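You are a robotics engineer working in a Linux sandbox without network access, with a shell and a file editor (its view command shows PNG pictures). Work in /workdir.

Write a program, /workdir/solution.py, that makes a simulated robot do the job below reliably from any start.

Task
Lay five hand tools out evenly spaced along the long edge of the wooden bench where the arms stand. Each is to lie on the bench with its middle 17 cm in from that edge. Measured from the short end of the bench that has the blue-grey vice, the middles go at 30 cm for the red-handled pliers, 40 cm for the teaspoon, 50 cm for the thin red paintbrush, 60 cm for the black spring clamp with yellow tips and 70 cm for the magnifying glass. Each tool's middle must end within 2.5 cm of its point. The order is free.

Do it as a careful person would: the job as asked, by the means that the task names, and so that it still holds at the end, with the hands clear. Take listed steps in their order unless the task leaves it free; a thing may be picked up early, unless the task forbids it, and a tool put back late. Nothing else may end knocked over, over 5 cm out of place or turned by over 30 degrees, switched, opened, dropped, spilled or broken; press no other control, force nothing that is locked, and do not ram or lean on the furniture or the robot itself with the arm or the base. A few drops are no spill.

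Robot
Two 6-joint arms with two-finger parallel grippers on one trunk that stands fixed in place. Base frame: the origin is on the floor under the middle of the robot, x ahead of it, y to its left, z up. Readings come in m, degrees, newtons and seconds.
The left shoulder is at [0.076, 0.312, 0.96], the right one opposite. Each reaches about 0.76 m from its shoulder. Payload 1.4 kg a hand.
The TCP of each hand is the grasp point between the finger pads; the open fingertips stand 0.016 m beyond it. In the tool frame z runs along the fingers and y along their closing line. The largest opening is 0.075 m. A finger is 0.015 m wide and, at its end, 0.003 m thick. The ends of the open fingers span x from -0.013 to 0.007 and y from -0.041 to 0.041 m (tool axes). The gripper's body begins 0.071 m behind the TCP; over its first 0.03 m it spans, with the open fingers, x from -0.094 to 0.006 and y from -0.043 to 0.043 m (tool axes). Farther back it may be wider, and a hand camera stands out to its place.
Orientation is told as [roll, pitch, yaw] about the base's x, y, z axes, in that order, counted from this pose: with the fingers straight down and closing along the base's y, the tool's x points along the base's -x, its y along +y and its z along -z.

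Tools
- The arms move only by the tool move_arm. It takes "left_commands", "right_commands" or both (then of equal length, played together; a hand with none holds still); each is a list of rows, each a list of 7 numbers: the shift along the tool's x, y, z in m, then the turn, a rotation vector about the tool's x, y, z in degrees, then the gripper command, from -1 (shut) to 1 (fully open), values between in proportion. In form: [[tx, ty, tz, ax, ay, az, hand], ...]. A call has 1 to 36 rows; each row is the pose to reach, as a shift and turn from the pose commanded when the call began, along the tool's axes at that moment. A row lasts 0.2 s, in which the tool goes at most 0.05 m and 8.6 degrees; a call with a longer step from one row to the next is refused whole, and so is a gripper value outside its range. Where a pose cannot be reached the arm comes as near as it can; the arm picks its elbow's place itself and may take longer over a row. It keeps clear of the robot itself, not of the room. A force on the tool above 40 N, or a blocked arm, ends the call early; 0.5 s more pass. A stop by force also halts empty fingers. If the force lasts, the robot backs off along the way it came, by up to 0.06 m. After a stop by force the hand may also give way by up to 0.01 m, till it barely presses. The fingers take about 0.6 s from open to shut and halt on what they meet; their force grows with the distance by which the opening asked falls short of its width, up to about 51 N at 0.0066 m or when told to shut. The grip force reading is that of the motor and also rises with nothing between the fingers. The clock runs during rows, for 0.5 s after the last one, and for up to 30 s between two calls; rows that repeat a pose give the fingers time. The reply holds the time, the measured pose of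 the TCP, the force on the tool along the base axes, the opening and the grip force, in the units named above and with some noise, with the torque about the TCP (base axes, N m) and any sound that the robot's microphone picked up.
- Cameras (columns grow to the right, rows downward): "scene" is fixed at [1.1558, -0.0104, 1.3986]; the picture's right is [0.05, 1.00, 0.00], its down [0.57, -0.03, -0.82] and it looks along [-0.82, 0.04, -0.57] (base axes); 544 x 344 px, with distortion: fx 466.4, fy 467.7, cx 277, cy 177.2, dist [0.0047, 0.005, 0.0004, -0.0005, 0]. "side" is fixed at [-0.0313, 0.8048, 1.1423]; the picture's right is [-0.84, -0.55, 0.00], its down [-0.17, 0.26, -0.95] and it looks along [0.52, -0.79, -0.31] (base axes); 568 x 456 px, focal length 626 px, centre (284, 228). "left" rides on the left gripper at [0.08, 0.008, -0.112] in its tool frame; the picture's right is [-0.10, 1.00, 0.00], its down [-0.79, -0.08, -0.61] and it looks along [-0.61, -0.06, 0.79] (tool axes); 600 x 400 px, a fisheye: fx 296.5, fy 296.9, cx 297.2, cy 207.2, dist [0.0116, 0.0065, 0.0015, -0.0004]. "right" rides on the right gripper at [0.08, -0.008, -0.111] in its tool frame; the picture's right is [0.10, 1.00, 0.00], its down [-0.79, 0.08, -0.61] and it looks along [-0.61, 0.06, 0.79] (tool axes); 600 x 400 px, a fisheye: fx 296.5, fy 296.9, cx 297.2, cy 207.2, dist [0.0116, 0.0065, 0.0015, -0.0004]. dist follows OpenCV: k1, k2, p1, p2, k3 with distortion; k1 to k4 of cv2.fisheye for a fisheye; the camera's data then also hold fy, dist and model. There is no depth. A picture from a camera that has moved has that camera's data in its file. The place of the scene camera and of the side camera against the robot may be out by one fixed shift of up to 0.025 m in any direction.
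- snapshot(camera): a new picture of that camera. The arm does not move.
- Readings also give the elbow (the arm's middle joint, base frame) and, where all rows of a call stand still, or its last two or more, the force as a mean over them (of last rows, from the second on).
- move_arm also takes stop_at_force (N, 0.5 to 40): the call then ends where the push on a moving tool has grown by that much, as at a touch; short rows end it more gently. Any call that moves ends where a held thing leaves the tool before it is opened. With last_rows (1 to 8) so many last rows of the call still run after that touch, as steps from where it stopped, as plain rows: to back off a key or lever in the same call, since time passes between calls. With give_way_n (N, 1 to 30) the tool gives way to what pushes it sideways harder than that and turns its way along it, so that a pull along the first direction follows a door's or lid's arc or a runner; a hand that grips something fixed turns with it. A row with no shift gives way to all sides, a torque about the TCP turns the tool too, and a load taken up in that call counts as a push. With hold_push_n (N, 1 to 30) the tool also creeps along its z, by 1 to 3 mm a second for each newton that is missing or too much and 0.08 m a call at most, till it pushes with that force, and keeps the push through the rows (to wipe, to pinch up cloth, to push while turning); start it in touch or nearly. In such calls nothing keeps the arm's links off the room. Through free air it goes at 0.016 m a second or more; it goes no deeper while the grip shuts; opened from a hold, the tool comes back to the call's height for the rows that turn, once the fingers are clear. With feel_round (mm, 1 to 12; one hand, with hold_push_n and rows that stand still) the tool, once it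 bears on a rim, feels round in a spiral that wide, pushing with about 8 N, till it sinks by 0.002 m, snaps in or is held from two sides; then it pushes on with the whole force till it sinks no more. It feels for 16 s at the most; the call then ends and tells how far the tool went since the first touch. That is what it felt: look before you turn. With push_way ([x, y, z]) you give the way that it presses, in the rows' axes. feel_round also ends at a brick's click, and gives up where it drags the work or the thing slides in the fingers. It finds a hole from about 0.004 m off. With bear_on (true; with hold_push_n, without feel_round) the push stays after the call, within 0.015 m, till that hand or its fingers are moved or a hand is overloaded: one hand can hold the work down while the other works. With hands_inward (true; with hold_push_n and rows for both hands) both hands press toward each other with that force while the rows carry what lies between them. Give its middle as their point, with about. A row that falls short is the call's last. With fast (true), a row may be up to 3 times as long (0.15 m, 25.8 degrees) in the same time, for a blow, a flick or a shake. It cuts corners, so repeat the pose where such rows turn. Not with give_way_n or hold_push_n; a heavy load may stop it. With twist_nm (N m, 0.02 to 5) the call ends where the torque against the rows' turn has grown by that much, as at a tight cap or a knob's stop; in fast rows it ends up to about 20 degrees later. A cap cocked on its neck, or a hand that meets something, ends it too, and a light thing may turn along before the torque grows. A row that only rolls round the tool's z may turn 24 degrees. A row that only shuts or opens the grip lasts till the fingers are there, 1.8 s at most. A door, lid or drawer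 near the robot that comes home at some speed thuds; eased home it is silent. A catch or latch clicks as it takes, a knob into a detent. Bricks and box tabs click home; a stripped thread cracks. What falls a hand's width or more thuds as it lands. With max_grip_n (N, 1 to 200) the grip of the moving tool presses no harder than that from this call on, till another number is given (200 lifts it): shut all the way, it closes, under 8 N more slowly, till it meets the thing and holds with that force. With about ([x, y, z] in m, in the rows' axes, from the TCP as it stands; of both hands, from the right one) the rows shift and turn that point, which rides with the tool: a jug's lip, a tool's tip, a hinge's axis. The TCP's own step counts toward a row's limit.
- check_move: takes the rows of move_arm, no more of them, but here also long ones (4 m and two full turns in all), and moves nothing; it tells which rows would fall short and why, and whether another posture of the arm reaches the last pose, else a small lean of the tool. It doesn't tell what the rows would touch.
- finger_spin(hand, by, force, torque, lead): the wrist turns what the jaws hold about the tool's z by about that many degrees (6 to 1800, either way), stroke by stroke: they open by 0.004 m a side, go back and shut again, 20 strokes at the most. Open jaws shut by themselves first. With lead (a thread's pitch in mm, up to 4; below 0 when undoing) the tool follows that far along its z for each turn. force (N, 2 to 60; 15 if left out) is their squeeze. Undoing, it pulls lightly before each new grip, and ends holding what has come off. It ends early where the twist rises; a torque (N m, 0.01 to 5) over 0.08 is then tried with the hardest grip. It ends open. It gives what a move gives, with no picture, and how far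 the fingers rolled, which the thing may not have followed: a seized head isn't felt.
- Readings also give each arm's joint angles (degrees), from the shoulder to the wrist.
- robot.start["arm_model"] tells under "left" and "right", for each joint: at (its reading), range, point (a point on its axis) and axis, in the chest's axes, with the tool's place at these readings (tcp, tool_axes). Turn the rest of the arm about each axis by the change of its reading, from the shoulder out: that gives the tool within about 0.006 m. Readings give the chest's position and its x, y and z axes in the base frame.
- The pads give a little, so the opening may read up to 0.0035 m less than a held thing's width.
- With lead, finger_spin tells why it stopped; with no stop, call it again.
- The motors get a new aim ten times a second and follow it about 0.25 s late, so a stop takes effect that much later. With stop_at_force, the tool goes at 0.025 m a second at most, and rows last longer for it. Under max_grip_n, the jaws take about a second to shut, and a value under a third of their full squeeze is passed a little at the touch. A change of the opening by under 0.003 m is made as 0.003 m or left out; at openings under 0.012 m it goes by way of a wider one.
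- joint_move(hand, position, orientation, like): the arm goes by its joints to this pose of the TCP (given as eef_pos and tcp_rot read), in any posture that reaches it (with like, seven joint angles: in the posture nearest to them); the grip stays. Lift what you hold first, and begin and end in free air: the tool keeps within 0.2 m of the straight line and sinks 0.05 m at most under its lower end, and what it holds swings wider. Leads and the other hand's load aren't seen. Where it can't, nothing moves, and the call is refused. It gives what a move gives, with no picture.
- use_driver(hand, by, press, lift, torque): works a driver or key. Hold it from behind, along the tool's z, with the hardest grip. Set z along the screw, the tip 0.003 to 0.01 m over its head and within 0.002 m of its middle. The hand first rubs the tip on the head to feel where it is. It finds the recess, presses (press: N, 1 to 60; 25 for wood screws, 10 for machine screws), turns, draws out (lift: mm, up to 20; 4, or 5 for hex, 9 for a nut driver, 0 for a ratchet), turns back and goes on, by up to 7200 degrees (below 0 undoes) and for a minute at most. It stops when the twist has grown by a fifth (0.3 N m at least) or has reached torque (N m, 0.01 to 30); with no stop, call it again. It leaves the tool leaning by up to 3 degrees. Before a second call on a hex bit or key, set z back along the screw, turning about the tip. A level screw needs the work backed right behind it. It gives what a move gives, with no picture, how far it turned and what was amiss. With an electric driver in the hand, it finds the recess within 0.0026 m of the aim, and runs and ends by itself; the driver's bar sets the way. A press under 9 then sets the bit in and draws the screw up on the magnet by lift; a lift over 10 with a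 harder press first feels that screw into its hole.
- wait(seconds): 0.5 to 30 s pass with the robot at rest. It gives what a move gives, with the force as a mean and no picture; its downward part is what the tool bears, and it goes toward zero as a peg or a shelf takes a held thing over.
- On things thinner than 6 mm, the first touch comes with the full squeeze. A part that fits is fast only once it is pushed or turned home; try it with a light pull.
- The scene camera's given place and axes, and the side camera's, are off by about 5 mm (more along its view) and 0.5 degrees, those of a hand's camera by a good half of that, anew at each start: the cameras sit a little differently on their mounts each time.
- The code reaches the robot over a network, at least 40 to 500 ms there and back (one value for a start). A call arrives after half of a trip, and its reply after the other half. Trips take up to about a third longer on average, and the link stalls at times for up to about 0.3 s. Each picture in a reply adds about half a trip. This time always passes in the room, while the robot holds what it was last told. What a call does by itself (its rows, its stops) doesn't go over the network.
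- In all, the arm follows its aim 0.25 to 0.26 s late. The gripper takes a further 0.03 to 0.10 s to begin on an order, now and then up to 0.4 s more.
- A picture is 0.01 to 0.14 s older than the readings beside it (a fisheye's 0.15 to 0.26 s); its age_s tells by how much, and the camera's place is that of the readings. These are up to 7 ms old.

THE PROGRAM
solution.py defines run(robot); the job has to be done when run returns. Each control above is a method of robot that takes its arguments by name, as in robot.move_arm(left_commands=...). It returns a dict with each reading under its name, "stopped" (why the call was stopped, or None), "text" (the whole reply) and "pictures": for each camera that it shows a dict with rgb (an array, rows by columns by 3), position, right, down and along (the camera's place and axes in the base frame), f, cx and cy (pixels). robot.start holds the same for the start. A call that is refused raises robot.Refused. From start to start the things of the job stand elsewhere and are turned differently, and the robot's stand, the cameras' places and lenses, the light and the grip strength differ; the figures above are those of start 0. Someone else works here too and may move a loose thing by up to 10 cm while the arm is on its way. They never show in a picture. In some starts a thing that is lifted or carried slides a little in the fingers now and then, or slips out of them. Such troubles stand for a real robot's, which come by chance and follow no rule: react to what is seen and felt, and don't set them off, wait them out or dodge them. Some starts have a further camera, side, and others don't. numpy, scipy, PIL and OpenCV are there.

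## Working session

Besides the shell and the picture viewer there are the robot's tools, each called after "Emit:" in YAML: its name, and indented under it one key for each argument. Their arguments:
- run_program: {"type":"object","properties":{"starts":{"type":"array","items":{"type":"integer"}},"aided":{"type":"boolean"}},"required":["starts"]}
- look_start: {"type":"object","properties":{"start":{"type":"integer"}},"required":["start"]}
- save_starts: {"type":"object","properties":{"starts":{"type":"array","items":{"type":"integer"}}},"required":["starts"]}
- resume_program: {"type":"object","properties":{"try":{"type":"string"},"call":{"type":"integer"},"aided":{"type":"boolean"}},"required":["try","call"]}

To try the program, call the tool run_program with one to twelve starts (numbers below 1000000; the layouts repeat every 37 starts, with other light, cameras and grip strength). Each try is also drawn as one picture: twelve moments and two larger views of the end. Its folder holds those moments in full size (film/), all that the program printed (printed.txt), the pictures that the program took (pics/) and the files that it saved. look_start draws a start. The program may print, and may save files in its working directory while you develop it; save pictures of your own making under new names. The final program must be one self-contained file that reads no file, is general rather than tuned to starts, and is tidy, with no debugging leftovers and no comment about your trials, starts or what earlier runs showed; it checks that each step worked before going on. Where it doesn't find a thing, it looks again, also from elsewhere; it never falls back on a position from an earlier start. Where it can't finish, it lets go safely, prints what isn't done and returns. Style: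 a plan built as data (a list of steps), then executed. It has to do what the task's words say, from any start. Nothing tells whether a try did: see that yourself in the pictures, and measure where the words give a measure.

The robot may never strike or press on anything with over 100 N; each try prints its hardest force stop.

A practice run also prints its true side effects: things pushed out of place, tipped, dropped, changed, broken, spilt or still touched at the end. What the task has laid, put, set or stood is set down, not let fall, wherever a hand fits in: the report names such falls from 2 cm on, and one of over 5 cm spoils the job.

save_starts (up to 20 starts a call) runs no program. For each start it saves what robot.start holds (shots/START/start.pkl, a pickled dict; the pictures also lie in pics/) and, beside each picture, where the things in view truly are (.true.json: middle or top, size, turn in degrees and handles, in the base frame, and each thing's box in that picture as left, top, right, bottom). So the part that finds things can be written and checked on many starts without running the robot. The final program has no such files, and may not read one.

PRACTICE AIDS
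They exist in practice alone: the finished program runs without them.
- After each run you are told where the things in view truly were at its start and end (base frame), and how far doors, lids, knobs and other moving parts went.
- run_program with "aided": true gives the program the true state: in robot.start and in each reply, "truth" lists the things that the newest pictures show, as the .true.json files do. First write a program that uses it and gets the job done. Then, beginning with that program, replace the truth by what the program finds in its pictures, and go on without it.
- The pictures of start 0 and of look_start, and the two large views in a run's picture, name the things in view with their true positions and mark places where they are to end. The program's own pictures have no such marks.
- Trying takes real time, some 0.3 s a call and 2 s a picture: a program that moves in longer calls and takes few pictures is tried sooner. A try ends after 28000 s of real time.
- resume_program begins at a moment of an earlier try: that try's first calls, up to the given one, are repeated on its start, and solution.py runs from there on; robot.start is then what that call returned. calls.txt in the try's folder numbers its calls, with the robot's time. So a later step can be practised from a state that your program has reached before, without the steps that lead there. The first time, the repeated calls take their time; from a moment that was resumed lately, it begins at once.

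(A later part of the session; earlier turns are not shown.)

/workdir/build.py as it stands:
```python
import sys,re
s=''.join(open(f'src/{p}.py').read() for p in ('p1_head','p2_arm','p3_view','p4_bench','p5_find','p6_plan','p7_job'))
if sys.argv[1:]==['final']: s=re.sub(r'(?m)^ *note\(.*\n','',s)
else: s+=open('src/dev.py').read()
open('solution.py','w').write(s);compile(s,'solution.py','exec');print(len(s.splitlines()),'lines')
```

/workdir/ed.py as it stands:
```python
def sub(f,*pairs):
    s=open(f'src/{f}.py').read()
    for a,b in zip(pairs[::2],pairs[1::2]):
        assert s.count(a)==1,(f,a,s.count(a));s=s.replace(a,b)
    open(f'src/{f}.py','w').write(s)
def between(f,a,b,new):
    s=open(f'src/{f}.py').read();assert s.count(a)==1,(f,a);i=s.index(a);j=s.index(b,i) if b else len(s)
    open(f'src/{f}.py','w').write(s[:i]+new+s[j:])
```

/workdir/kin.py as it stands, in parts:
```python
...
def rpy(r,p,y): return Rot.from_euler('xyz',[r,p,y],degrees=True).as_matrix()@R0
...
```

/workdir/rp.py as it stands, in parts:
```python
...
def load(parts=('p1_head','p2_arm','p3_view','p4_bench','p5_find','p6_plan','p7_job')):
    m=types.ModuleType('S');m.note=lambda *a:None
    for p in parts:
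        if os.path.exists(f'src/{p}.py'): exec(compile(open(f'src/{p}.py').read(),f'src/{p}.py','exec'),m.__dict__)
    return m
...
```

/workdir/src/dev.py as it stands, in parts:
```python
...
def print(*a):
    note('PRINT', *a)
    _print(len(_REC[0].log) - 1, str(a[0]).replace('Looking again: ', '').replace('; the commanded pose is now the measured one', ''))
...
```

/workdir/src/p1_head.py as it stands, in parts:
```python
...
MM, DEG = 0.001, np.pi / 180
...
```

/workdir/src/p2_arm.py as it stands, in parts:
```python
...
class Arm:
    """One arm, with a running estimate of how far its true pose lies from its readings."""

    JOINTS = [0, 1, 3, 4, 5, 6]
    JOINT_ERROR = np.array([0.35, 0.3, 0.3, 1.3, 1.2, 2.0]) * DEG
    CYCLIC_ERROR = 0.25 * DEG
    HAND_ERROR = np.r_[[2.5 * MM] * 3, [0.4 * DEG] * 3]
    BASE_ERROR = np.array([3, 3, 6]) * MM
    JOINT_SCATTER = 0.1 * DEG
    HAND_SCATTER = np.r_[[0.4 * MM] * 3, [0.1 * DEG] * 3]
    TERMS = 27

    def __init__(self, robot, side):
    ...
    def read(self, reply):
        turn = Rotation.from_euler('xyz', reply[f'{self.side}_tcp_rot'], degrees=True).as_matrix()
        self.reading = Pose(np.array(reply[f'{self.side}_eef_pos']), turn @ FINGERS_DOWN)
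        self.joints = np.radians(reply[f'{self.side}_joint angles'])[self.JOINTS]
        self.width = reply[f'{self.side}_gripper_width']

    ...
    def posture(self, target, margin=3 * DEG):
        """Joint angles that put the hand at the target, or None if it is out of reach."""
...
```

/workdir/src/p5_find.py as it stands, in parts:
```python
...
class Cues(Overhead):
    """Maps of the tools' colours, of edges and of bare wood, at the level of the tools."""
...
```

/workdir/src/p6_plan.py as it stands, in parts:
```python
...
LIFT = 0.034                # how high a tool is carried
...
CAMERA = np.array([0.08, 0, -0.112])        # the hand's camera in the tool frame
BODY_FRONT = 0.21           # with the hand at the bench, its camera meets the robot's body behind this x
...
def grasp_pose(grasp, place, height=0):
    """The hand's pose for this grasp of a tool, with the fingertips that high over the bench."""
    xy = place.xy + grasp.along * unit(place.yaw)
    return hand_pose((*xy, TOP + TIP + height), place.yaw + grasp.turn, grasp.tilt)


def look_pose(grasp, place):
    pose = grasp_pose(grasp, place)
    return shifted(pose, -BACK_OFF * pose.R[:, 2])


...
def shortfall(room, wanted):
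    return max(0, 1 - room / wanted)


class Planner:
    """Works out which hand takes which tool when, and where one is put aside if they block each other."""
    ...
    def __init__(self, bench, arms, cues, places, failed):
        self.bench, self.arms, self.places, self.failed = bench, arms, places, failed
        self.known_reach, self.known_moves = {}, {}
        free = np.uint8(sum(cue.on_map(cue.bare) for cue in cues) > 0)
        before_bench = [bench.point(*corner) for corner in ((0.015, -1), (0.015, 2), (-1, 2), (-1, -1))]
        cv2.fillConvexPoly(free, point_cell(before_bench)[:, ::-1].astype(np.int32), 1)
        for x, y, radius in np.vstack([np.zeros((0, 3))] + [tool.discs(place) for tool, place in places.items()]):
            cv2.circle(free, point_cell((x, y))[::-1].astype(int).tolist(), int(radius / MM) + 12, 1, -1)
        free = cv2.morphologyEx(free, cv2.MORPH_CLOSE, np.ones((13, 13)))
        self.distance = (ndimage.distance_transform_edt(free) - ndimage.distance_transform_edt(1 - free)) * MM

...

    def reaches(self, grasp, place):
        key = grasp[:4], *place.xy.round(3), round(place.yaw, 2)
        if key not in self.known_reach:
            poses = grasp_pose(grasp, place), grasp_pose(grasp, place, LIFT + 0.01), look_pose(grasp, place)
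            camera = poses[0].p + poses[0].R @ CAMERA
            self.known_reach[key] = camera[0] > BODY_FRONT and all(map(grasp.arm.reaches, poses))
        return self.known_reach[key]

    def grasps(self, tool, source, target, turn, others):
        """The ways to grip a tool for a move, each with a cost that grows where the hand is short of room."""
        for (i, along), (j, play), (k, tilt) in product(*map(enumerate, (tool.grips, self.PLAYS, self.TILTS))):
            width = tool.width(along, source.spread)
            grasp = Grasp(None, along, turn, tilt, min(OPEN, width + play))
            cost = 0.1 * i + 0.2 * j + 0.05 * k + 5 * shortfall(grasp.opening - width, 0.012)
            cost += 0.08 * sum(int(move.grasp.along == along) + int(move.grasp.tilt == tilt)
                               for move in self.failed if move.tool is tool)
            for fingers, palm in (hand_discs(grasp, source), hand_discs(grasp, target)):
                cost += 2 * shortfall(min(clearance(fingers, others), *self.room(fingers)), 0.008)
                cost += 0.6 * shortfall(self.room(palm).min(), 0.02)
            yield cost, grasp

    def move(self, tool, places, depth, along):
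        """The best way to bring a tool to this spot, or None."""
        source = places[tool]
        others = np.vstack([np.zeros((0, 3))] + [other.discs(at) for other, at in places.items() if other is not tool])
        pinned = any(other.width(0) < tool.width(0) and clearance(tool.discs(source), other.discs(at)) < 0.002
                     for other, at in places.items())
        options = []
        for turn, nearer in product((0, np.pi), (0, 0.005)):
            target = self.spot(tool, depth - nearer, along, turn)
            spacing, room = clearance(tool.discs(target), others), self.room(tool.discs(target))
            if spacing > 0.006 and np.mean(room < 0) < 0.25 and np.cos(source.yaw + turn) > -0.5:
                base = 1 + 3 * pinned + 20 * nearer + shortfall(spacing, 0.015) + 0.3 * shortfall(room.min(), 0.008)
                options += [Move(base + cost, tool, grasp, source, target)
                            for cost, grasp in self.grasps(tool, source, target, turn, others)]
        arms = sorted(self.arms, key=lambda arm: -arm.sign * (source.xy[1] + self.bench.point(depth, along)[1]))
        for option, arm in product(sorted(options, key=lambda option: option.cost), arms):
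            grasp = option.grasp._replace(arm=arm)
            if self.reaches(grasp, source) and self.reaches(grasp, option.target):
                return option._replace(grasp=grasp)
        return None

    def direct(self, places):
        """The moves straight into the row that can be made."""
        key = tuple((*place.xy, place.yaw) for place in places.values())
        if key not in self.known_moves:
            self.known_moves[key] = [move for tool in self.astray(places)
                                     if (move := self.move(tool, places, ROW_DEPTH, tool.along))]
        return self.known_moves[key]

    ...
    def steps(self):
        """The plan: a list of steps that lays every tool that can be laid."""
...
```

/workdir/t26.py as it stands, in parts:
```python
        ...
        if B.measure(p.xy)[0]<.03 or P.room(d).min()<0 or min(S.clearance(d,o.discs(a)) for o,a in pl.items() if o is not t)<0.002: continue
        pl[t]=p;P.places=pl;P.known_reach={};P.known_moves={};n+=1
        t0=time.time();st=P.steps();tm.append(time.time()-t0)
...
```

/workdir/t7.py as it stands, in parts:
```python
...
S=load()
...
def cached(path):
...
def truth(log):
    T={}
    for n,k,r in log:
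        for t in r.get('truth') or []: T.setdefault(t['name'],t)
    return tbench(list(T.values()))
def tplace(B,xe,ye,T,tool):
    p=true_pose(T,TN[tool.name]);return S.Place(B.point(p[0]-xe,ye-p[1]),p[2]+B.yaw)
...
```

```bash
cd /workdir && cat > t31.py <<'E'
# tracking error of small moves by elbow angle
import pickle,sys,glob,numpy as np
from kin import rpy
D=[]
for p in sorted(glob.glob('runs/0*_start*/log.pkl')):
    if int(p[5:8])<11: continue
    try: log=pickle.load(open(p,'rb'))
    except Exception: continue
    last=log[0][2]
    for i,(n,k,r) in enumerate(log):
        if n=='move_arm':
            key=[a for a in k if 'commands' in a][0];s=key[:-9];row=np.array(k[key][-1]);cmd=rpy(*last[s+'_tcp_rot'])@row[:3]*1000
            got=(np.array(r[s+'_eef_pos'])-last[s+'_eef_pos'])*1000
            if 0<np.linalg.norm(cmd)<15 and r[s+'_eef_pos'][2]>.778: D.append((r[s+'_joint angles'][3],np.linalg.norm(got-cmd)))
        if 'left_eef_pos' in r: last=r
D=np.array(D)
for a in range(0,120,10):
    e=D[(D[:,0]>=a)&(D[:,0]<a+10),1]
    if len(e): print(a,len(e),np.percentile(e,[50,90,100]).round(1))
log=pickle.load(open('runs/020_start26/log.pkl','rb'));print([log[i][2]['right_joint angles'][3] for i in range(43,53)],log[0][2]['arm_model']['right']['range'][3])
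E
python t31.py
```

```text
20 13 [ 6.9 11.6 16.5]
30 20 [ 2.3  6.4 15. ]
40 2 [3.8 4.2 4.2]
50 24 [2.3 5.1 5.9]
60 59 [2.  5.  6.5]
70 119 [2.1 4.8 7.1]
80 149 [ 1.8  5.5 11.4]
90 153 [ 2.   5.1 11.5]
100 181 [ 1.3  4.8 13.6]
110 117 [1.6 4.7 8.6]
[26.3, 22.7, 26.2, 32.3, 33.1, 31.3, 29.6, 23.0, 25.3, 24.7] [2.0, 175.0]
```

```bash
cd /workdir && python - <<'E'
from ed import *
between('p6_plan','    def reaches(self, grasp, place):','    def grasps(','''    def strain(self, grasp, place):
        """A cost that grows as the elbow nears straight, where the arm is unsteady; infinite out of reach."""
        key = grasp[:4], *place.xy.round(3), round(place.yaw, 2)
        if key not in self.known_strains:
            poses = grasp_pose(grasp, place), grasp_pose(grasp, place, LIFT + 0.01), look_pose(grasp, place)
            camera = poses[0].p + poses[0].R @ CAMERA
            self.known_strains[key] = np.inf
            if camera[0] > BODY_FRONT and all(map(grasp.arm.reaches, poses)):
                self.known_strains[key] = shortfall(grasp.arm.posture(poses[0])[Arm.ELBOW], 45 * DEG)
        return self.known_strains[key]

''')
between('p6_plan','        for option, arm in product(sorted(options','    def direct(','''        best, least = None, np.inf
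        for option, arm in product(sorted(options, key=lambda option: option.cost), arms):
            grasp, cost = option.grasp._replace(arm=arm), option.cost
            for place in source, option.target:
                cost += self.strain(grasp, place) if cost < least else 0
            if cost < least:
                best, least = option._replace(cost=cost, grasp=grasp), cost
        return best

''')
sub('p6_plan','self.known_reach, self.known_moves','self.known_strains, self.known_moves')
sub('p2_arm',"    JOINTS = [0, 1, 3, 4, 5, 6]\n","    JOINTS = [0, 1, 3, 4, 5, 6]     # those of the seven readings that move\n    ELBOW = 2                       # its place among them\n")
E
python build.py; sed -i 's/known_reach/known_strains/' t26.py
cat > t32.py <<'E'
from t8 import *
S.note=lambda *a:None
for s in sys.argv[1:]:
    log,arms,V,B=cached(f'runs/004_start{s}');xe,ye,T=truth(log)
    cues=[S.Cues(v,B) for v in V];places={t:tplace(B,xe,ye,T,t) for t in S.TOOLS}
    t0=time.time();st=S.Planner(B,list(arms.values()),cues,places,[]).steps()
    el=lambda m:min(m.grasp.arm.posture(S.grasp_pose(m.grasp,p))[2] for p in(m.source,m.target))/S.DEG
    print(s,'%.2f %.0fs'%(xe,time.time()-t0),' | '.join('%s %s a%.0f t%.0f e%.0f c%.1f'%(m.tool.name[:4],m.grasp.arm.side[0],m.grasp.along*1e3,m.grasp.tilt/S.DEG,el(m),m.cost) for m in [x.move for x in st[::5]]))
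E
python t32.py 0 1 2 3 4 5 6 7 8 9 14 16
(timeout 400 python t26.py 12 0 2 4 6 8 14 > o1.txt 2>&1 &) ; timeout 400 python t26.py 12 1 3 5 7 9 16 > o2.txt 2>&1; sleep 25; cat o1.txt o2.txt | cut -c1-170
```

```text
1194 lines
0 0.38 1s teas l a5 t28 e78 c1.0 | pain l a-5 t28 e71 c1.0 | spri r a-32 t28 e66 c1.0 | magn r a5 t28 e79 c1.1 | plie l a0 t28 e89 c1.2
1 0.38 0s plie l a0 t28 e94 c1.4 | teas l a5 t28 e83 c1.0 | pain l a-5 t28 e77 c1.1 | spri r a-32 t28 e43 c1.2 | magn r a5 t28 e65 c1.5
2 0.38 0s plie l a0 t28 e86 c1.0 | teas l a5 t28 e60 c1.0 | pain l a-5 t28 e49 c1.0 | spri r a-32 t28 e65 c1.0 | magn r a5 t28 e78 c1.2
3 0.33 1s pain l a-5 t28 e95 c1.2 | spri r a-32 t28 e68 c1.0 | magn r a5 t28 e87 c1.2 | plie l a0 t28 e110 c1.4 | teas l a5 t28 e106 c1.0
4 0.33 1s plie l a0 t28 e112 c1.0 | teas l a5 t28 e99 c1.0 | pain r a-5 t28 e62 c1.0 | spri r a-32 t28 e94 c1.0 | magn r a5 t28 e94 c1.1
5 0.28 1s plie l a0 t28 e118 c1.0 | teas l a5 t28 e95 c1.0 | pain r a-5 t28 e72 c1.0 | spri r a-32 t28 e102 c1.0 | magn r a5 t28 e111 c1.3
6 0.28 1s plie l a0 t28 e121 c1.0 | teas l a5 t28 e115 c1.0 | pain l a-20 t28 e106 c1.1 | spri r a-32 t7 e65 c1.2 | magn r a5 t28 e106 c1.2
7 0.33 0s plie l a0 t28 e102 c1.0 | teas l a5 t28 e99 c1.0 | pain l a-5 t28 e94 c1.0 | spri r a-32 t28 e63 c1.0 | magn r a5 t28 e83 c1.2
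8 0.33 1s teas l a5 t34 e49 c2.4 | plie l a0 t28 e107 c1.0 | pain r a-20 t28 e64 c1.1 | spri r a-32 t28 e92 c1.0 | magn r a5 t28 e98 c1.2
9 0.38 1s plie l a0 t28 e93 c1.4 | teas l a5 t28 e85 c1.0 | pain l a-5 t28 e65 c1.1 | spri r a-32 t28 e66 c1.1 | magn r a5 t28 e77 c1.1
14 0.33 1s pain r a-5 t28 e58 c1.0 | spri r a-32 t28 e92 c1.0 | plie l a0 t28 e110 c1.1 | teas l a5 t28 e98 c1.2 | magn r a5 t28 e100 c1.3
16 0.33 2s teas l a5 t28 e78 c1.5 | pain l a-5 t28 e103 c1.0 | spri r a-32 t28 e68 c1.0 | magn r a5 t28 e87 c1.2 | plie l a0 t28 e112 c1.2
0 xe0.38 teas [21.0 50.0] 54  [] 8s teas r a-5 t48 o35 ->[12.0 50.0] c1.4 | teas l a5 t28 o36 ->[17.0 40.0] c1.0 5
0 done, time mean 1.3 max 8.3
2 done, time mean 0.4 max 0.8
4 xe0.33 teas [13.0 56.0] -26  [] 10s teas l a-5 t28 o18 ->[17.0 40.0] c3.3 4
4 done, time mean 1.4 max 10.2
6 done, time mean 0.7 max 1.2
8 xe0.33 teas [35.0 43.0] 27 LEFT ['teaspoon'] 6s  2
8 done, time mean 1.0 max 6.3
14 xe0.33 plie [12.0 42.0] 18  [] 7s plie l a-30 t28 o44 ->[17.0 30.0] c3.6 5
14 done, time mean 1.3 max 7.2
1 done, time mean 0.4 max 1.0
3 done, time mean 1.0 max 1.7
5 done, time mean 0.6 max 1.0
7 done, time mean 0.4 max 0.5
9 done, time mean 0.9 max 1.5
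16 done, time mean 1.2 max 2.5
```

```bash
cd /workdir && python build.py final && cp solution.py final_v2.py && grep -c -i -E "note\(|pickle|open\(|truth|debug|trial" solution.py; awk 'length>120' solution.py | wc -l; tail -5 solution.py
```

```text
1128 lines
0
0
        print('Not done: ' + (', '.join(self.undone()) or 'the last check of the row') + '.')


def run(robot):
    Job(robot).run()
```

Emit:
run_program:
  starts: [32,33,34,35,36]

```text
start 32: the program ran to its end; ended at 258 s after 206 calls; force stops 0; side effects: none; picture: runs/021_start32/film.png
truly, at the start (base frame, m): pliers middle [0.433, 0.296, 0.758], turned 160.0 degrees; bare bench strip top [0.455, -0.2, 0.75], turned 90.0 degrees; teaspoon middle [0.494, 0.105, 0.757], turned -165.0 degrees; flux brush middle [0.464, -0.004, 0.753], turned 160.0 degrees; spring clamp middle [0.417, -0.142, 0.763], turned -165.0 degrees; magnifying glass middle [0.495, -0.315, 0.759], turned -145.0 degrees; butane can middle [0.63, 0.25, 0.833], turned 90.0 degrees; lilac case lid middle [0.672, -0.046, 0.822], turned to -0.0 degrees (shut 0.0, open 105.0)
truly, at the end (base frame, m): pliers middle [0.498, 0.291, 0.758], turned -180.0 degrees; bare bench strip top [0.455, -0.2, 0.75], turned 90.0 degrees; teaspoon middle [0.499, 0.189, 0.757], turned 180.0 degrees; flux brush middle [0.5, 0.087, 0.753], turned 180.0 degrees; spring clamp middle [0.499, -0.021, 0.763], turned -180.0 degrees; magnifying glass middle [0.491, -0.112, 0.759], turned -178.0 degrees; butane can middle [0.63, 0.25, 0.833], turned 90.0 degrees; ring cone middle [0.65, 0.35, 0.789], turned 90.0 degrees
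truly, parts that move: lilac case lid turns from 0 (shut) to 105 (open) degrees: -0 at the start, -0 to -0 on the way, -0 at the end; vice jaw slides from 0 (shut) to 38 (open) mm: 0 at the start, 0 to 0 on the way, 0 at the end; torch gas knob turns from 0 (shut) to 120 (open) degrees: 0 at the start, 0 to 0 on the way, 0 at the end; torch igniter button slides from 0 (shut) to 5 (open) mm: -0 at the start, -0 to -0 on the way, -0 at the end; third hand swivel turns from -80 (shut) to 80 (open) degrees: 0 at the start, 0 to 0 on the way, 0 at the end; third hand arm turns from -25 (shut) to 50 (open) degrees: 0 at the start, 0 to 0 on the way, 0 at the end; third hand jaw turns from 0 (shut) to 10 (open) degrees: -0 at the start, -0 to -0 on the way, -0 at the end
Done: all five tools lie in the row.

start 33: the program ran to its end; ended at 289 s after 221 calls; force stops 0; side effects: none; picture: runs/021_start33/film.png
truly, at the start (base frame, m): pliers middle [0.497, 0.266, 0.758], turned 160.0 degrees; bare bench strip top [0.505, -0.25, 0.75], turned 90.0 degrees; teaspoon middle [0.475, 0.067, 0.757], turned -165.0 degrees; flux brush middle [0.494, -0.038, 0.753], turned 160.0 degrees; spring clamp middle [0.524, -0.163, 0.763], turned -165.0 degrees; magnifying glass middle [0.515, -0.35, 0.759], turned -145.0 degrees
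truly, at the end (base frame, m): pliers middle [0.551, 0.239, 0.758], turned 179.0 degrees; bare bench strip top [0.505, -0.25, 0.75], turned 90.0 degrees; teaspoon middle [0.549, 0.135, 0.757], turned -178.0 degrees; flux brush middle [0.56, 0.036, 0.753], turned 180.0 degrees; spring clamp middle [0.548, -0.076, 0.763], turned 180.0 degrees; magnifying glass middle [0.543, -0.163, 0.759], turned -179.0 degrees
truly, parts that move: lilac case lid turns from 0 (shut) to 105 (open) degrees: -0 at the start, -0 to -0 on the way, -0 at the end; vice jaw slides from 0 (shut) to 38 (open) mm: 0 at the start, 0 to 0 on the way, 0 at the end; torch gas knob turns from 0 (shut) to 120 (open) degrees: 0 at the start, 0 to 0 on the way, 0 at the end; torch igniter button slides from 0 (shut) to 5 (open) mm: -0 at the start, -0 to -0 on the way, -0 at the end; third hand swivel turns from -80 (shut) to 80 (open) degrees: 0 at the start, 0 to 0 on the way, 0 at the end; vice crank turns from 0 (shut) to 3420 (open) degrees: 0 at the start, 0 to 0 on the way, 0 at the end; third hand arm turns from -25 (shut) to 50 (open) degrees: 0 at the start, 0 to 0 on the way, 0 at the end; third hand jaw turns from 0 (shut) to 10 (open) degrees: -0 at the start, -0 to -0 on the way, -0 at the end
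Looking again: no teaspoon at the expected place.
Done: all five tools lie in the row.

start 34: the program ran to its end; ended at 258 s after 204 calls; force stops 0; side effects: none; picture: runs/021_start34/film.png
truly, at the start (base frame, m): pliers middle [0.418, 0.3, 0.758], turned 160.0 degrees; bare bench strip top [0.455, -0.2, 0.75], turned 90.0 degrees; teaspoon middle [0.432, 0.07, 0.757], turned -165.0 degrees; flux brush middle [0.47, -0.026, 0.753], turned 160.0 degrees; spring clamp middle [0.442, -0.125, 0.763], turned -165.0 degrees; magnifying glass middle [0.494, -0.3, 0.759], turned -145.0 degrees; lilac case lid middle [0.672, -0.046, 0.822], turned to -0.0 degrees (shut 0.0, open 105.0); steel heat shield middle [0.689, -0.195, 0.785], turned 90.0 degrees; ring cone middle [0.65, 0.35, 0.789], turned 90.0 degrees; lilac case middle [0.672, -0.046, 0.784], turned 90.0 degrees; vice jaw middle [0.724, 0.49, 0.803], slid to 0.0 (shut 0.0, open 0.038); butane can middle [0.63, 0.25, 0.833], turned 90.0 degrees
truly, at the end (base frame, m): pliers middle [0.494, 0.29, 0.758], turned 179.0 degrees; bare bench strip top [0.455, -0.2, 0.75], turned 90.0 degrees; teaspoon middle [0.498, 0.188, 0.757], turned 180.0 degrees; flux brush middle [0.501, 0.085, 0.753], turned 180.0 degrees; spring clamp middle [0.492, -0.022, 0.763], turned 179.0 degrees; magnifying glass middle [0.492, -0.112, 0.759], turned -178.0 degrees; butane can middle [0.63, 0.25, 0.833], turned 90.0 degrees; ring cone middle [0.65, 0.35, 0.789], turned 90.0 degrees
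truly, parts that move: lilac case lid turns from 0 (shut) to 105 (open) degrees: -0 at the start, -0 to -0 on the way, -0 at the end; vice jaw slides from 0 (shut) to 38 (open) mm: 0 at the start, 0 to 0 on the way, 0 at the end; torch igniter button slides from 0 (shut) to 5 (open) mm: -0 at the start, -0 to -0 on the way, -0 at the end; third hand swivel turns from -80 (shut) to 80 (open) degrees: 0 at the start, 0 to 0 on the way, 0 at the end; torch gas knob turns from 0 (shut) to 120 (open) degrees: 0 at the start, 0 to 0 on the way, 0 at the end; third hand arm turns from -25 (shut) to 50 (open) degrees: 0 at the start, 0 to 0 on the way, 0 at the end; vice crank turns from 0 (shut) to 3420 (open) degrees: 0 at the start, 0 to 0 on the way, 0 at the end; third hand jaw turns from 0 (shut) to 10 (open) degrees: -0 at the start, -0 to -0 on the way, -0 at the end
Done: all five tools lie in the row.

start 35: the program ran to its end; ended at 246 s after 203 calls; force stops 0; side effects: none; picture: runs/021_start35/film.png
truly, at the start (base frame, m): pliers middle [0.377, 0.295, 0.758], turned 160.0 degrees; bare bench strip top [0.405, -0.2, 0.75], turned 90.0 degrees; teaspoon middle [0.43, 0.12, 0.757], turned -165.0 degrees; flux brush middle [0.459, 0.016, 0.753], turned 160.0 degrees; spring clamp middle [0.378, -0.094, 0.763], turned -165.0 degrees; magnifying glass middle [0.423, -0.299, 0.759], turned -145.0 degrees; lilac case lid middle [0.622, -0.046, 0.822], turned to -0.0 degrees (shut 0.0, open 105.0); steel heat shield middle [0.639, -0.195, 0.785], turned 90.0 degrees; lilac case middle [0.622, -0.046, 0.784], turned 90.0 degrees; butane can middle [0.58, 0.25, 0.833], turned 90.0 degrees; ring cone middle [0.6, 0.35, 0.789],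 turned 90.0 degrees; quench bowl middle [0.655, -0.325, 0.773], turned 90.0 degrees
truly, at the end (base frame, m): pliers middle [0.444, 0.291, 0.758], turned 180.0 degrees; bare bench strip top [0.405, -0.2, 0.75], turned 90.0 degrees; teaspoon middle [0.451, 0.186, 0.757], turned 180.0 degrees; flux brush middle [0.452, 0.088, 0.753], turned -180.0 degrees; spring clamp middle [0.446, -0.023, 0.763], turned -180.0 degrees; magnifying glass middle [0.445, -0.109, 0.759], turned -180.0 degrees; butane can middle [0.58, 0.25, 0.833], turned 90.0 degrees; ring cone middle [0.6, 0.35, 0.789], turned 90.0 degrees; brush pot middle [0.61, -0.58, 0.792], turned 90.0 degrees; quench bowl middle [0.655, -0.325, 0.773], turned 90.0 degrees; steel heat shield middle [0.639, -0.195, 0.785], turned 90.0 degrees; vice jaw middle [0.674, 0.49, 0.803], slid to 0.0 (shut 0.0, open 0.038); flux dish middle [0.67, -0.45, 0.76], turned 90.0 degrees
truly, parts that move: lilac case lid turns from 0 (shut) to 105 (open) degrees: -0 at the start, -0 to -0 on the way, -0 at the end; vice jaw slides from 0 (shut) to 38 (open) mm: 0 at the start, 0 to 0 on the way, 0 at the end; third hand swivel turns from -80 (shut) to 80 (open) degrees: 0 at the start, 0 to 0 on the way, 0 at the end; torch gas knob turns from 0 (shut) to 120 (open) degrees: 0 at the start, 0 to 0 on the way, 0 at the end; torch igniter button slides from 0 (shut) to 5 (open) mm: -0 at the start, -0 to -0 on the way, -0 at the end; third hand arm turns from -25 (shut) to 50 (open) degrees: 0 at the start, 0 to 0 on the way, 0 at the end; third hand jaw turns from 0 (shut) to 10 (open) degrees: -0 at the start, -0 to -0 on the way, -0 at the end
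Done: all five tools lie in the row.

start 36: the program ran to its end; ended at 268 s after 209 calls; force stops 0; side effects: none; picture: runs/021_start36/film.png
truly, at the start (base frame, m): pliers middle [0.468, 0.326, 0.758], turned 160.0 degrees; bare bench strip top [0.455, -0.2, 0.75], turned 90.0 degrees; teaspoon middle [0.565, 0.152, 0.757], turned -165.0 degrees; flux brush middle [0.406, 0.039, 0.753], turned 160.0 degrees; spring clamp middle [0.509, -0.135, 0.763], turned -165.0 degrees; magnifying glass middle [0.489, -0.285, 0.759], turned -145.0 degrees; lilac case lid middle [0.672, -0.047, 0.822], turned to -0.0 degrees (shut 0.0, open 105.0); steel heat shield middle [0.689, -0.195, 0.785], turned 90.0 degrees; lilac case middle [0.672, -0.047, 0.784], turned 90.0 degrees; quench bowl middle [0.705, -0.325, 0.773], turned 90.0 degrees; ring cone middle [0.65, 0.35, 0.789], turned 90.0 degrees; third hand swivel middle [0.79, -0.221, 0.818], turned to 0.0 degrees (shut -80.0, open 80.0); vice jaw middle [0.724, 0.49, 0.803], slid to 0.0 (shut 0.0, open 0.038)
truly, at the end (base frame, m): pliers middle [0.499, 0.29, 0.758], turned 180.0 degrees; bare bench strip top [0.455, -0.2, 0.75], turned 90.0 degrees; teaspoon middle [0.502, 0.187, 0.757], turned 179.0 degrees; flux brush middle [0.503, 0.088, 0.753], turned -180.0 degrees; spring clamp middle [0.503, -0.023, 0.763], turned 180.0 degrees; magnifying glass middle [0.496, -0.11, 0.759], turned -179.0 degrees; butane can middle [0.63, 0.25, 0.833], turned 90.0 degrees; ring cone middle [0.65, 0.35, 0.789], turned 90.0 degrees
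truly, parts that move: lilac case lid turns from 0 (shut) to 105 (open) degrees: -0 at the start, -0 to -0 on the way, -0 at the end; third hand swivel turns from -80 (shut) to 80 (open) degrees: 0 at the start, 0 to 0 on the way, 0 at the end; vice jaw slides from 0 (shut) to 38 (open) mm: 0 at the start, 0 to 0 on the way, 0 at the end; vice crank turns from 0 (shut) to 3420 (open) degrees: 0 at the start, 0 to 0 on the way, 0 at the end; torch gas knob turns from 0 (shut) to 120 (open) degrees: 0 at the start, 0 to 0 on the way, 0 at the end; torch igniter button slides from 0 (shut) to 5 (open) mm: -0 at the start, -0 to -0 on the way, -0 at the end; third hand arm turns from -25 (shut) to 50 (open) degrees: 0 at the start, 0 to 0 on the way, 0 at the end; third hand jaw turns from 0 (shut) to 10 (open) degrees: -0 at the start, -0 to -0 on the way, -0 at the end
Done: all five tools lie in the row.
```

```bash
cd /workdir && python - <<'E'
s=open('ev2.py').read().replace('}\nfor','''32:[(.455,-.2),(.498,.291),(.499,.189),(.5,.087),(.499,-.021),(.491,-.112)],
33:[(.505,-.25),(.551,.239),(.549,.135),(.56,.036),(.548,-.076),(.543,-.163)],
34:[(.455,-.2),(.494,.29),(.498,.188),(.501,.085),(.492,-.022),(.492,-.112)],
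35:[(.405,-.2),(.444,.291),(.451,.186),(.452,.088),(.446,-.023),(.445,-.109)],
36:[(.455,-.2),(.499,.29),(.502,.187),(.503,.088),(.503,-.023),(.496,-.11)],
}\nfor''');open('ev2.py','w').write(s)
print([n%37 for n in (3708,7406,11126,22214,44401,88825)])
E
python ev2.py | tail -5
```

```text
[8, 6, 26, 14, 1, 25]
32 [ 2.  1.  3. 11.  9.]
33 [ 1.  5. 11. 16.  8.]
34 [ 6.  3.  5. 14.  8.]
35 [ 6.  4.  3. 14.  5.]
36 [ 1.  4.  4. 13.  4.]
```

Emit:
run_program:
  starts: [3708,7406,11126,22214,44401,88825]

```text
start 3708: the program ran to its end; ended at 347 s after 238 calls; force stops 0; side effects: none; picture: runs/022_start3708/film.png
truly, at the start (base frame, m): pliers middle [0.392, 0.099, 0.758], turned 160.0 degrees; bare bench strip top [0.455, -0.25, 0.75], turned 90.0 degrees; teaspoon middle [0.602, 0.081, 0.757], turned -165.0 degrees; flux brush middle [0.509, -0.064, 0.753], turned 160.0 degrees; spring clamp middle [0.482, -0.163, 0.763], turned -165.0 degrees; magnifying glass middle [0.494, -0.37, 0.759], turned -145.0 degrees; butane can middle [0.63, 0.2, 0.833], turned 90.0 degrees; lilac case lid middle [0.672, -0.097, 0.822], turned to -0.0 degrees (shut 0.0, open 105.0); steel heat shield middle [0.689, -0.245, 0.785], turned 90.0 degrees; lilac case middle [0.672, -0.097, 0.784], turned 90.0 degrees; ring cone middle [0.65, 0.3, 0.789], turned 90.0 degrees
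truly, at the end (base frame, m): pliers middle [0.495, 0.242, 0.758], turned -179.0 degrees; bare bench strip top [0.455, -0.25, 0.75], turned 90.0 degrees; teaspoon middle [0.5, 0.138, 0.757], turned 180.0 degrees; flux brush middle [0.5, 0.038, 0.753], turned 180.0 degrees; spring clamp middle [0.5, -0.073, 0.763], turned 180.0 degrees; magnifying glass middle [0.496, -0.162, 0.759], turned -180.0 degrees; butane can middle [0.63, 0.2, 0.833], turned 90.0 degrees; ring cone middle [0.65, 0.3, 0.789], turned 90.0 degrees
truly, parts that move: lilac case lid turns from 0 (shut) to 105 (open) degrees: -0 at the start, -0 to -0 on the way, -0 at the end; vice jaw slides from 0 (shut) to 38 (open) mm: 0 at the start, 0 to 0 on the way, 0 at the end; torch gas knob turns from 0 (shut) to 120 (open) degrees: 0 at the start, 0 to 0 on the way, 0 at the end; torch igniter button slides from 0 (shut) to 5 (open) mm: -0 at the start, -0 to -0 on the way, -0 at the end; vice crank turns from 0 (shut) to 3420 (open) degrees: 0 at the start, 0 to 0 on the way, 0 at the end; third hand swivel turns from -80 (shut) to 80 (open) degrees: 0 at the start, 0 to 0 on the way, 0 at the end; third hand arm turns from -25 (shut) to 50 (open) degrees: 0 at the start, 0 to 0 on the way, 0 at the end; third hand jaw turns from 0 (shut) to 10 (open) degrees: -0 at the start, -0 to -0 on the way, -0 at the end
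Looking again: the right arm was stopped: stopped in row 3 (right hand): the held thing left the tool; the commanded pose is now the measured one.
Done: all five tools lie in the row.

start 7406: the program ran to its end; ended at 454 s after 246 calls; force stops 0; side effects: none; picture: runs/022_start7406/film.png
truly, at the start (base frame, m): pliers middle [0.454, 0.249, 0.758], turned 160.0 degrees; bare bench strip top [0.405, -0.2, 0.75], turned 90.0 degrees; teaspoon middle [0.419, 0.133, 0.757], turned -165.0 degrees; flux brush middle [0.371, -0.036, 0.753], turned 160.0 degrees; spring clamp middle [0.336, -0.145, 0.763], turned -165.0 degrees; magnifying glass middle [0.361, -0.318, 0.759], turned -145.0 degrees; butane can middle [0.58, 0.25, 0.833], turned 90.0 degrees; ring cone middle [0.6, 0.35, 0.789], turned 90.0 degrees; lilac case lid middle [0.622, -0.047, 0.822], turned to -0.0 degrees (shut 0.0, open 105.0); steel heat shield middle [0.639, -0.195, 0.785], turned 90.0 degrees; lilac case middle [0.622, -0.047, 0.784], turned 90.0 degrees; butane blowtorch middle [0.765, 0.109, 0.821], turned 90.0 degrees; quench bowl middle [0.655, -0.325, 0.773], turned 90.0 degrees
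truly, at the end (base frame, m): pliers middle [0.445, 0.291, 0.758], turned 180.0 degrees; bare bench strip top [0.405, -0.2, 0.75], turned 90.0 degrees; teaspoon middle [0.449, 0.186, 0.757], turned 180.0 degrees; flux brush middle [0.444, 0.085, 0.753], turned -179.0 degrees; spring clamp middle [0.443, -0.023, 0.763], turned -179.0 degrees; magnifying glass middle [0.441, -0.111, 0.759], turned -179.0 degrees; butane can middle [0.58, 0.25, 0.833], turned 90.0 degrees; ring cone middle [0.6, 0.35, 0.789], turned 90.0 degrees; brush pot middle [0.61, -0.58, 0.792], turned 90.0 degrees; quench bowl middle [0.655, -0.325, 0.773], turned 90.0 degrees; vice jaw middle [0.674, 0.49, 0.803], slid to 0.0 (shut 0.0, open 0.038)
truly, parts that move: lilac case lid turns from 0 (shut) to 105 (open) degrees: -0 at the start, -0 to -0 on the way, -0 at the end; vice jaw slides from 0 (shut) to 38 (open) mm: 0 at the start, 0 to 0 on the way, 0 at the end; torch igniter button slides from 0 (shut) to 5 (open) mm: -0 at the start, -0 to -0 on the way, -0 at the end; torch gas knob turns from 0 (shut) to 120 (open) degrees: 0 at the start, 0 to 0 on the way, 0 at the end; third hand swivel turns from -80 (shut) to 80 (open) degrees: 0 at the start, 0 to 0 on the way, 0 at the end; third hand arm turns from -25 (shut) to 50 (open) degrees: 0 at the start, 0 to 0 on the way, 0 at the end; vice crank turns from 0 (shut) to 3420 (open) degrees: 0 at the start, 0 to 0 on the way, 0 at the end
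Looking again: the left arm was stopped: stopped in row 4 (left hand): the held thing left the tool; the commanded pose is now the measured one.
Done: all five tools lie in the row.

start 11126: the program ran to its end; ended at 274 s after 203 calls; force stops 0; side effects: none; picture: runs/022_start11126/film.png
truly, at the start (base frame, m): pliers middle [0.504, 0.148, 0.758], turned 160.0 degrees; bare bench strip top [0.505, -0.25, 0.75], turned 90.0 degrees; teaspoon middle [0.443, 0.045, 0.757], turned -165.0 degrees; flux brush middle [0.446, -0.091, 0.753], turned 160.0 degrees; spring clamp middle [0.544, -0.181, 0.763], turned -165.0 degrees; magnifying glass middle [0.549, -0.324, 0.759], turned -145.0 degrees; lilac case lid middle [0.722, -0.096, 0.822], turned to -0.0 degrees (shut 0.0, open 105.0)
truly, at the end (base frame, m): pliers middle [0.545, 0.242, 0.758], turned 180.0 degrees; bare bench strip top [0.505, -0.25, 0.75], turned 90.0 degrees; teaspoon middle [0.549, 0.139, 0.757], turned 179.0 degrees; flux brush middle [0.547, 0.038, 0.753], turned 179.0 degrees; spring clamp middle [0.55, -0.069, 0.763], turned -180.0 degrees; magnifying glass middle [0.543, -0.159, 0.759], turned -179.0 degrees
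truly, parts that move: lilac case lid turns from 0 (shut) to 105 (open) degrees: -0 at the start, -0 to -0 on the way, -0 at the end; vice jaw slides from 0 (shut) to 38 (open) mm: 0 at the start, 0 to 0 on the way, 0 at the end; torch gas knob turns from 0 (shut) to 120 (open) degrees: 0 at the start, 0 to 0 on the way, 0 at the end; torch igniter button slides from 0 (shut) to 5 (open) mm: -0 at the start, -0 to -0 on the way, -0 at the end; third hand swivel turns from -80 (shut) to 80 (open) degrees: 0 at the start, 0 to 0 on the way, 0 at the end; third hand arm turns from -25 (shut) to 50 (open) degrees: 0 at the start, 0 to 0 on the way, 0 at the end; third hand jaw turns from 0 (shut) to 10 (open) degrees: -0 at the start, -0 to -0 on the way, -0 at the end
Done: all five tools lie in the row.

start 22214: the program ran to its end; ended at 384 s after 248 calls; force stops 0; side effects: none; picture: runs/022_start22214/film.png
truly, at the start (base frame, m): pliers middle [0.395, 0.209, 0.758], turned 160.0 degrees; bare bench strip top [0.455, -0.25, 0.75], turned 90.0 degrees; teaspoon middle [0.429, 0.077, 0.757], turned -165.0 degrees; flux brush middle [0.438, -0.087, 0.753], turned 161.0 degrees; spring clamp middle [0.494, -0.181, 0.763], turned -165.0 degrees; magnifying glass middle [0.497, -0.323, 0.759], turned -145.0 degrees; butane can middle [0.63, 0.2, 0.833], turned 90.0 degrees; lilac case lid middle [0.672, -0.097, 0.822], turned to -0.0 degrees (shut 0.0, open 105.0); steel heat shield middle [0.689, -0.245, 0.785], turned 90.0 degrees; lilac case middle [0.672, -0.097, 0.784], turned 90.0 degrees; ring cone middle [0.65, 0.3, 0.789], turned 90.0 degrees; quench bowl middle [0.705, -0.375, 0.773], turned 90.0 degrees
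truly, at the end (base frame, m): pliers middle [0.499, 0.241, 0.758], turned -179.0 degrees; bare bench strip top [0.455, -0.25, 0.75], turned 90.0 degrees; teaspoon middle [0.5, 0.139, 0.757], turned 179.0 degrees; flux brush middle [0.497, 0.04, 0.753], turned -180.0 degrees; spring clamp middle [0.499, -0.073, 0.763], turned 180.0 degrees; magnifying glass middle [0.496, -0.161, 0.759], turned -179.0 degrees; butane can middle [0.63, 0.2, 0.833], turned 90.0 degrees; ring cone middle [0.65, 0.3, 0.789], turned 90.0 degrees
truly, parts that move: lilac case lid turns from 0 (shut) to 105 (open) degrees: -0 at the start, -0 to -0 on the way, -0 at the end; vice jaw slides from 0 (shut) to 38 (open) mm: 0 at the start, 0 to 0 on the way, 0 at the end; torch gas knob turns from 0 (shut) to 120 (open) degrees: 0 at the start, 0 to 0 on the way, 0 at the end; torch igniter button slides from 0 (shut) to 5 (open) mm: -0 at the start, -0 to -0 on the way, -0 at the end; third hand swivel turns from -80 (shut) to 80 (open) degrees: 0 at the start, 0 to 0 on the way, 0 at the end; third hand arm turns from -25 (shut) to 50 (open) degrees: 0 at the start, 0 to 0 on the way, 0 at the end; third hand jaw turns from 0 (shut) to 10 (open) degrees: -0 at the start, -0 to -0 on the way, -0 at the end
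Looking again: the right arm was stopped: stopped in row 7 (right hand): the held thing left the tool; the commanded pose is now the measured one.
Done: all five tools lie in the row.

start 44401: the program ran to its end; ended at 331 s after 210 calls; force stops 0; side effects: none; picture: runs/022_start44401/film.png
truly, at the start (base frame, m): pliers middle [0.459, 0.267, 0.758], turned 160.0 degrees; bare bench strip top [0.505, -0.15, 0.75], turned 90.0 degrees; teaspoon middle [0.537, 0.161, 0.757], turned -165.0 degrees; flux brush middle [0.54, 0.073, 0.753], turned 160.0 degrees; spring clamp middle [0.559, -0.073, 0.763], turned -165.0 degrees; magnifying glass middle [0.534, -0.288, 0.759], turned -145.0 degrees; lilac case lid middle [0.722, 0.004, 0.822], turned to -0.0 degrees (shut 0.0, open 105.0); steel heat shield middle [0.739, -0.145, 0.785], turned 90.0 degrees; lilac case middle [0.721, 0.004, 0.784], turned 90.0 degrees
truly, at the end (base frame, m): pliers middle [0.545, 0.345, 0.758], turned -180.0 degrees; bare bench strip top [0.505, -0.15, 0.75], turned 90.0 degrees; teaspoon middle [0.546, 0.241, 0.757], turned 180.0 degrees; flux brush middle [0.544, 0.141, 0.753], turned 179.0 degrees; spring clamp middle [0.551, 0.028, 0.763], turned 178.0 degrees; magnifying glass middle [0.548, -0.061, 0.759], turned -178.0 degrees; butane can middle [0.68, 0.3, 0.833], turned 90.0 degrees
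truly, parts that move: lilac case lid turns from 0 (shut) to 105 (open) degrees: -0 at the start, -0 to -0 on the way, -0 at the end; vice jaw slides from 0 (shut) to 38 (open) mm: 0 at the start, 0 to 0 on the way, 0 at the end; torch gas knob turns from 0 (shut) to 120 (open) degrees: 0 at the start, 0 to 0 on the way, 0 at the end; torch igniter button slides from 0 (shut) to 5 (open) mm: -0 at the start, -0 to -0 on the way, -0 at the end; vice crank turns from 0 (shut) to 3420 (open) degrees: 0 at the start, 0 to 0 on the way, 0 at the end; third hand swivel turns from -80 (shut) to 80 (open) degrees: 0 at the start, 0 to 0 on the way, 0 at the end; third hand arm turns from -25 (shut) to 50 (open) degrees: 0 at the start, 0 to 0 on the way, 0 at the end; third hand jaw turns from 0 (shut) to 10 (open) degrees: -0 at the start, -0 to -0 on the way, -0 at the end
Done: all five tools lie in the row.

start 88825: the program ran to its end; ended at 407 s after 286 calls; force stops 1, the hardest at 40 N; side effects: none; picture: runs/022_start88825/film.png
truly, at the start (base frame, m): pliers middle [0.388, 0.272, 0.758], turned 160.0 degrees; bare bench strip top [0.405, -0.2, 0.75], turned 90.0 degrees; teaspoon middle [0.462, 0.121, 0.757], turned -165.0 degrees; flux brush middle [0.451, -0.004, 0.753], turned 160.0 degrees; spring clamp middle [0.339, -0.087, 0.763], turned -165.0 degrees; magnifying glass middle [0.356, -0.339, 0.759], turned -145.0 degrees; lilac case lid middle [0.622, -0.047, 0.822], turned to -0.0 degrees (shut 0.0, open 105.0); steel heat shield middle [0.639, -0.195, 0.785], turned 90.0 degrees; lilac case middle [0.622, -0.047, 0.784], turned 90.0 degrees; ring cone middle [0.6, 0.35, 0.789], turned 90.0 degrees; vice jaw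 middle [0.674, 0.49, 0.803], slid to 0.0 (shut 0.0, open 0.038); butane can middle [0.58, 0.25, 0.833], turned 90.0 degrees; quench bowl middle [0.655, -0.325, 0.773], turned 90.0 degrees
truly, at the end (base frame, m): pliers middle [0.447, 0.292, 0.758], turned -180.0 degrees; bare bench strip top [0.405, -0.2, 0.75], turned 90.0 degrees; teaspoon middle [0.449, 0.188, 0.757], turned 179.0 degrees; flux brush middle [0.445, 0.089, 0.753], turned 179.0 degrees; spring clamp middle [0.439, -0.025, 0.763], turned -179.0 degrees; magnifying glass middle [0.443, -0.112, 0.759], turned 180.0 degrees; butane can middle [0.58, 0.25, 0.833], turned 90.0 degrees; ring cone middle [0.6, 0.35, 0.789], turned 90.0 degrees; brush pot middle [0.61, -0.58, 0.792], turned 90.0 degrees; quench bowl middle [0.655, -0.325, 0.773], turned 90.0 degrees
truly, parts that move: lilac case lid turns from 0 (shut) to 105 (open) degrees: -0 at the start, -0 to -0 on the way, -0 at the end; vice jaw slides from 0 (shut) to 38 (open) mm: 0 at the start, 0 to 0 on the way, 0 at the end; torch gas knob turns from 0 (shut) to 120 (open) degrees: 0 at the start, 0 to 0 on the way, 0 at the end; torch igniter button slides from 0 (shut) to 5 (open) mm: -0 at the start, -0 to -0 on the way, -0 at the end; third hand swivel turns from -80 (shut) to 80 (open) degrees: 0 at the start, 0 to 0 on the way, 0 at the end; vice crank turns from 0 (shut) to 3420 (open) degrees: 0 at the start, 0 to 0 on the way, 0 at the end; third hand arm turns from -25 (shut) to 50 (open) degrees: 0 at the start, 0 to 0 on the way, 0 at the end; third hand jaw turns from 0 (shut) to 10 (open) degrees: -0 at the start, -0 to -0 on the way, -0 at the end
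Looking again: no pliers at the expected place.
Looking again: the left arm was stopped: stopped in row 1 (left hand): the force on the tool passed its limit at 40 N (the readings are from after the stop); the commanded pose is now the measured one.
Done: all five tools lie in the row.
```

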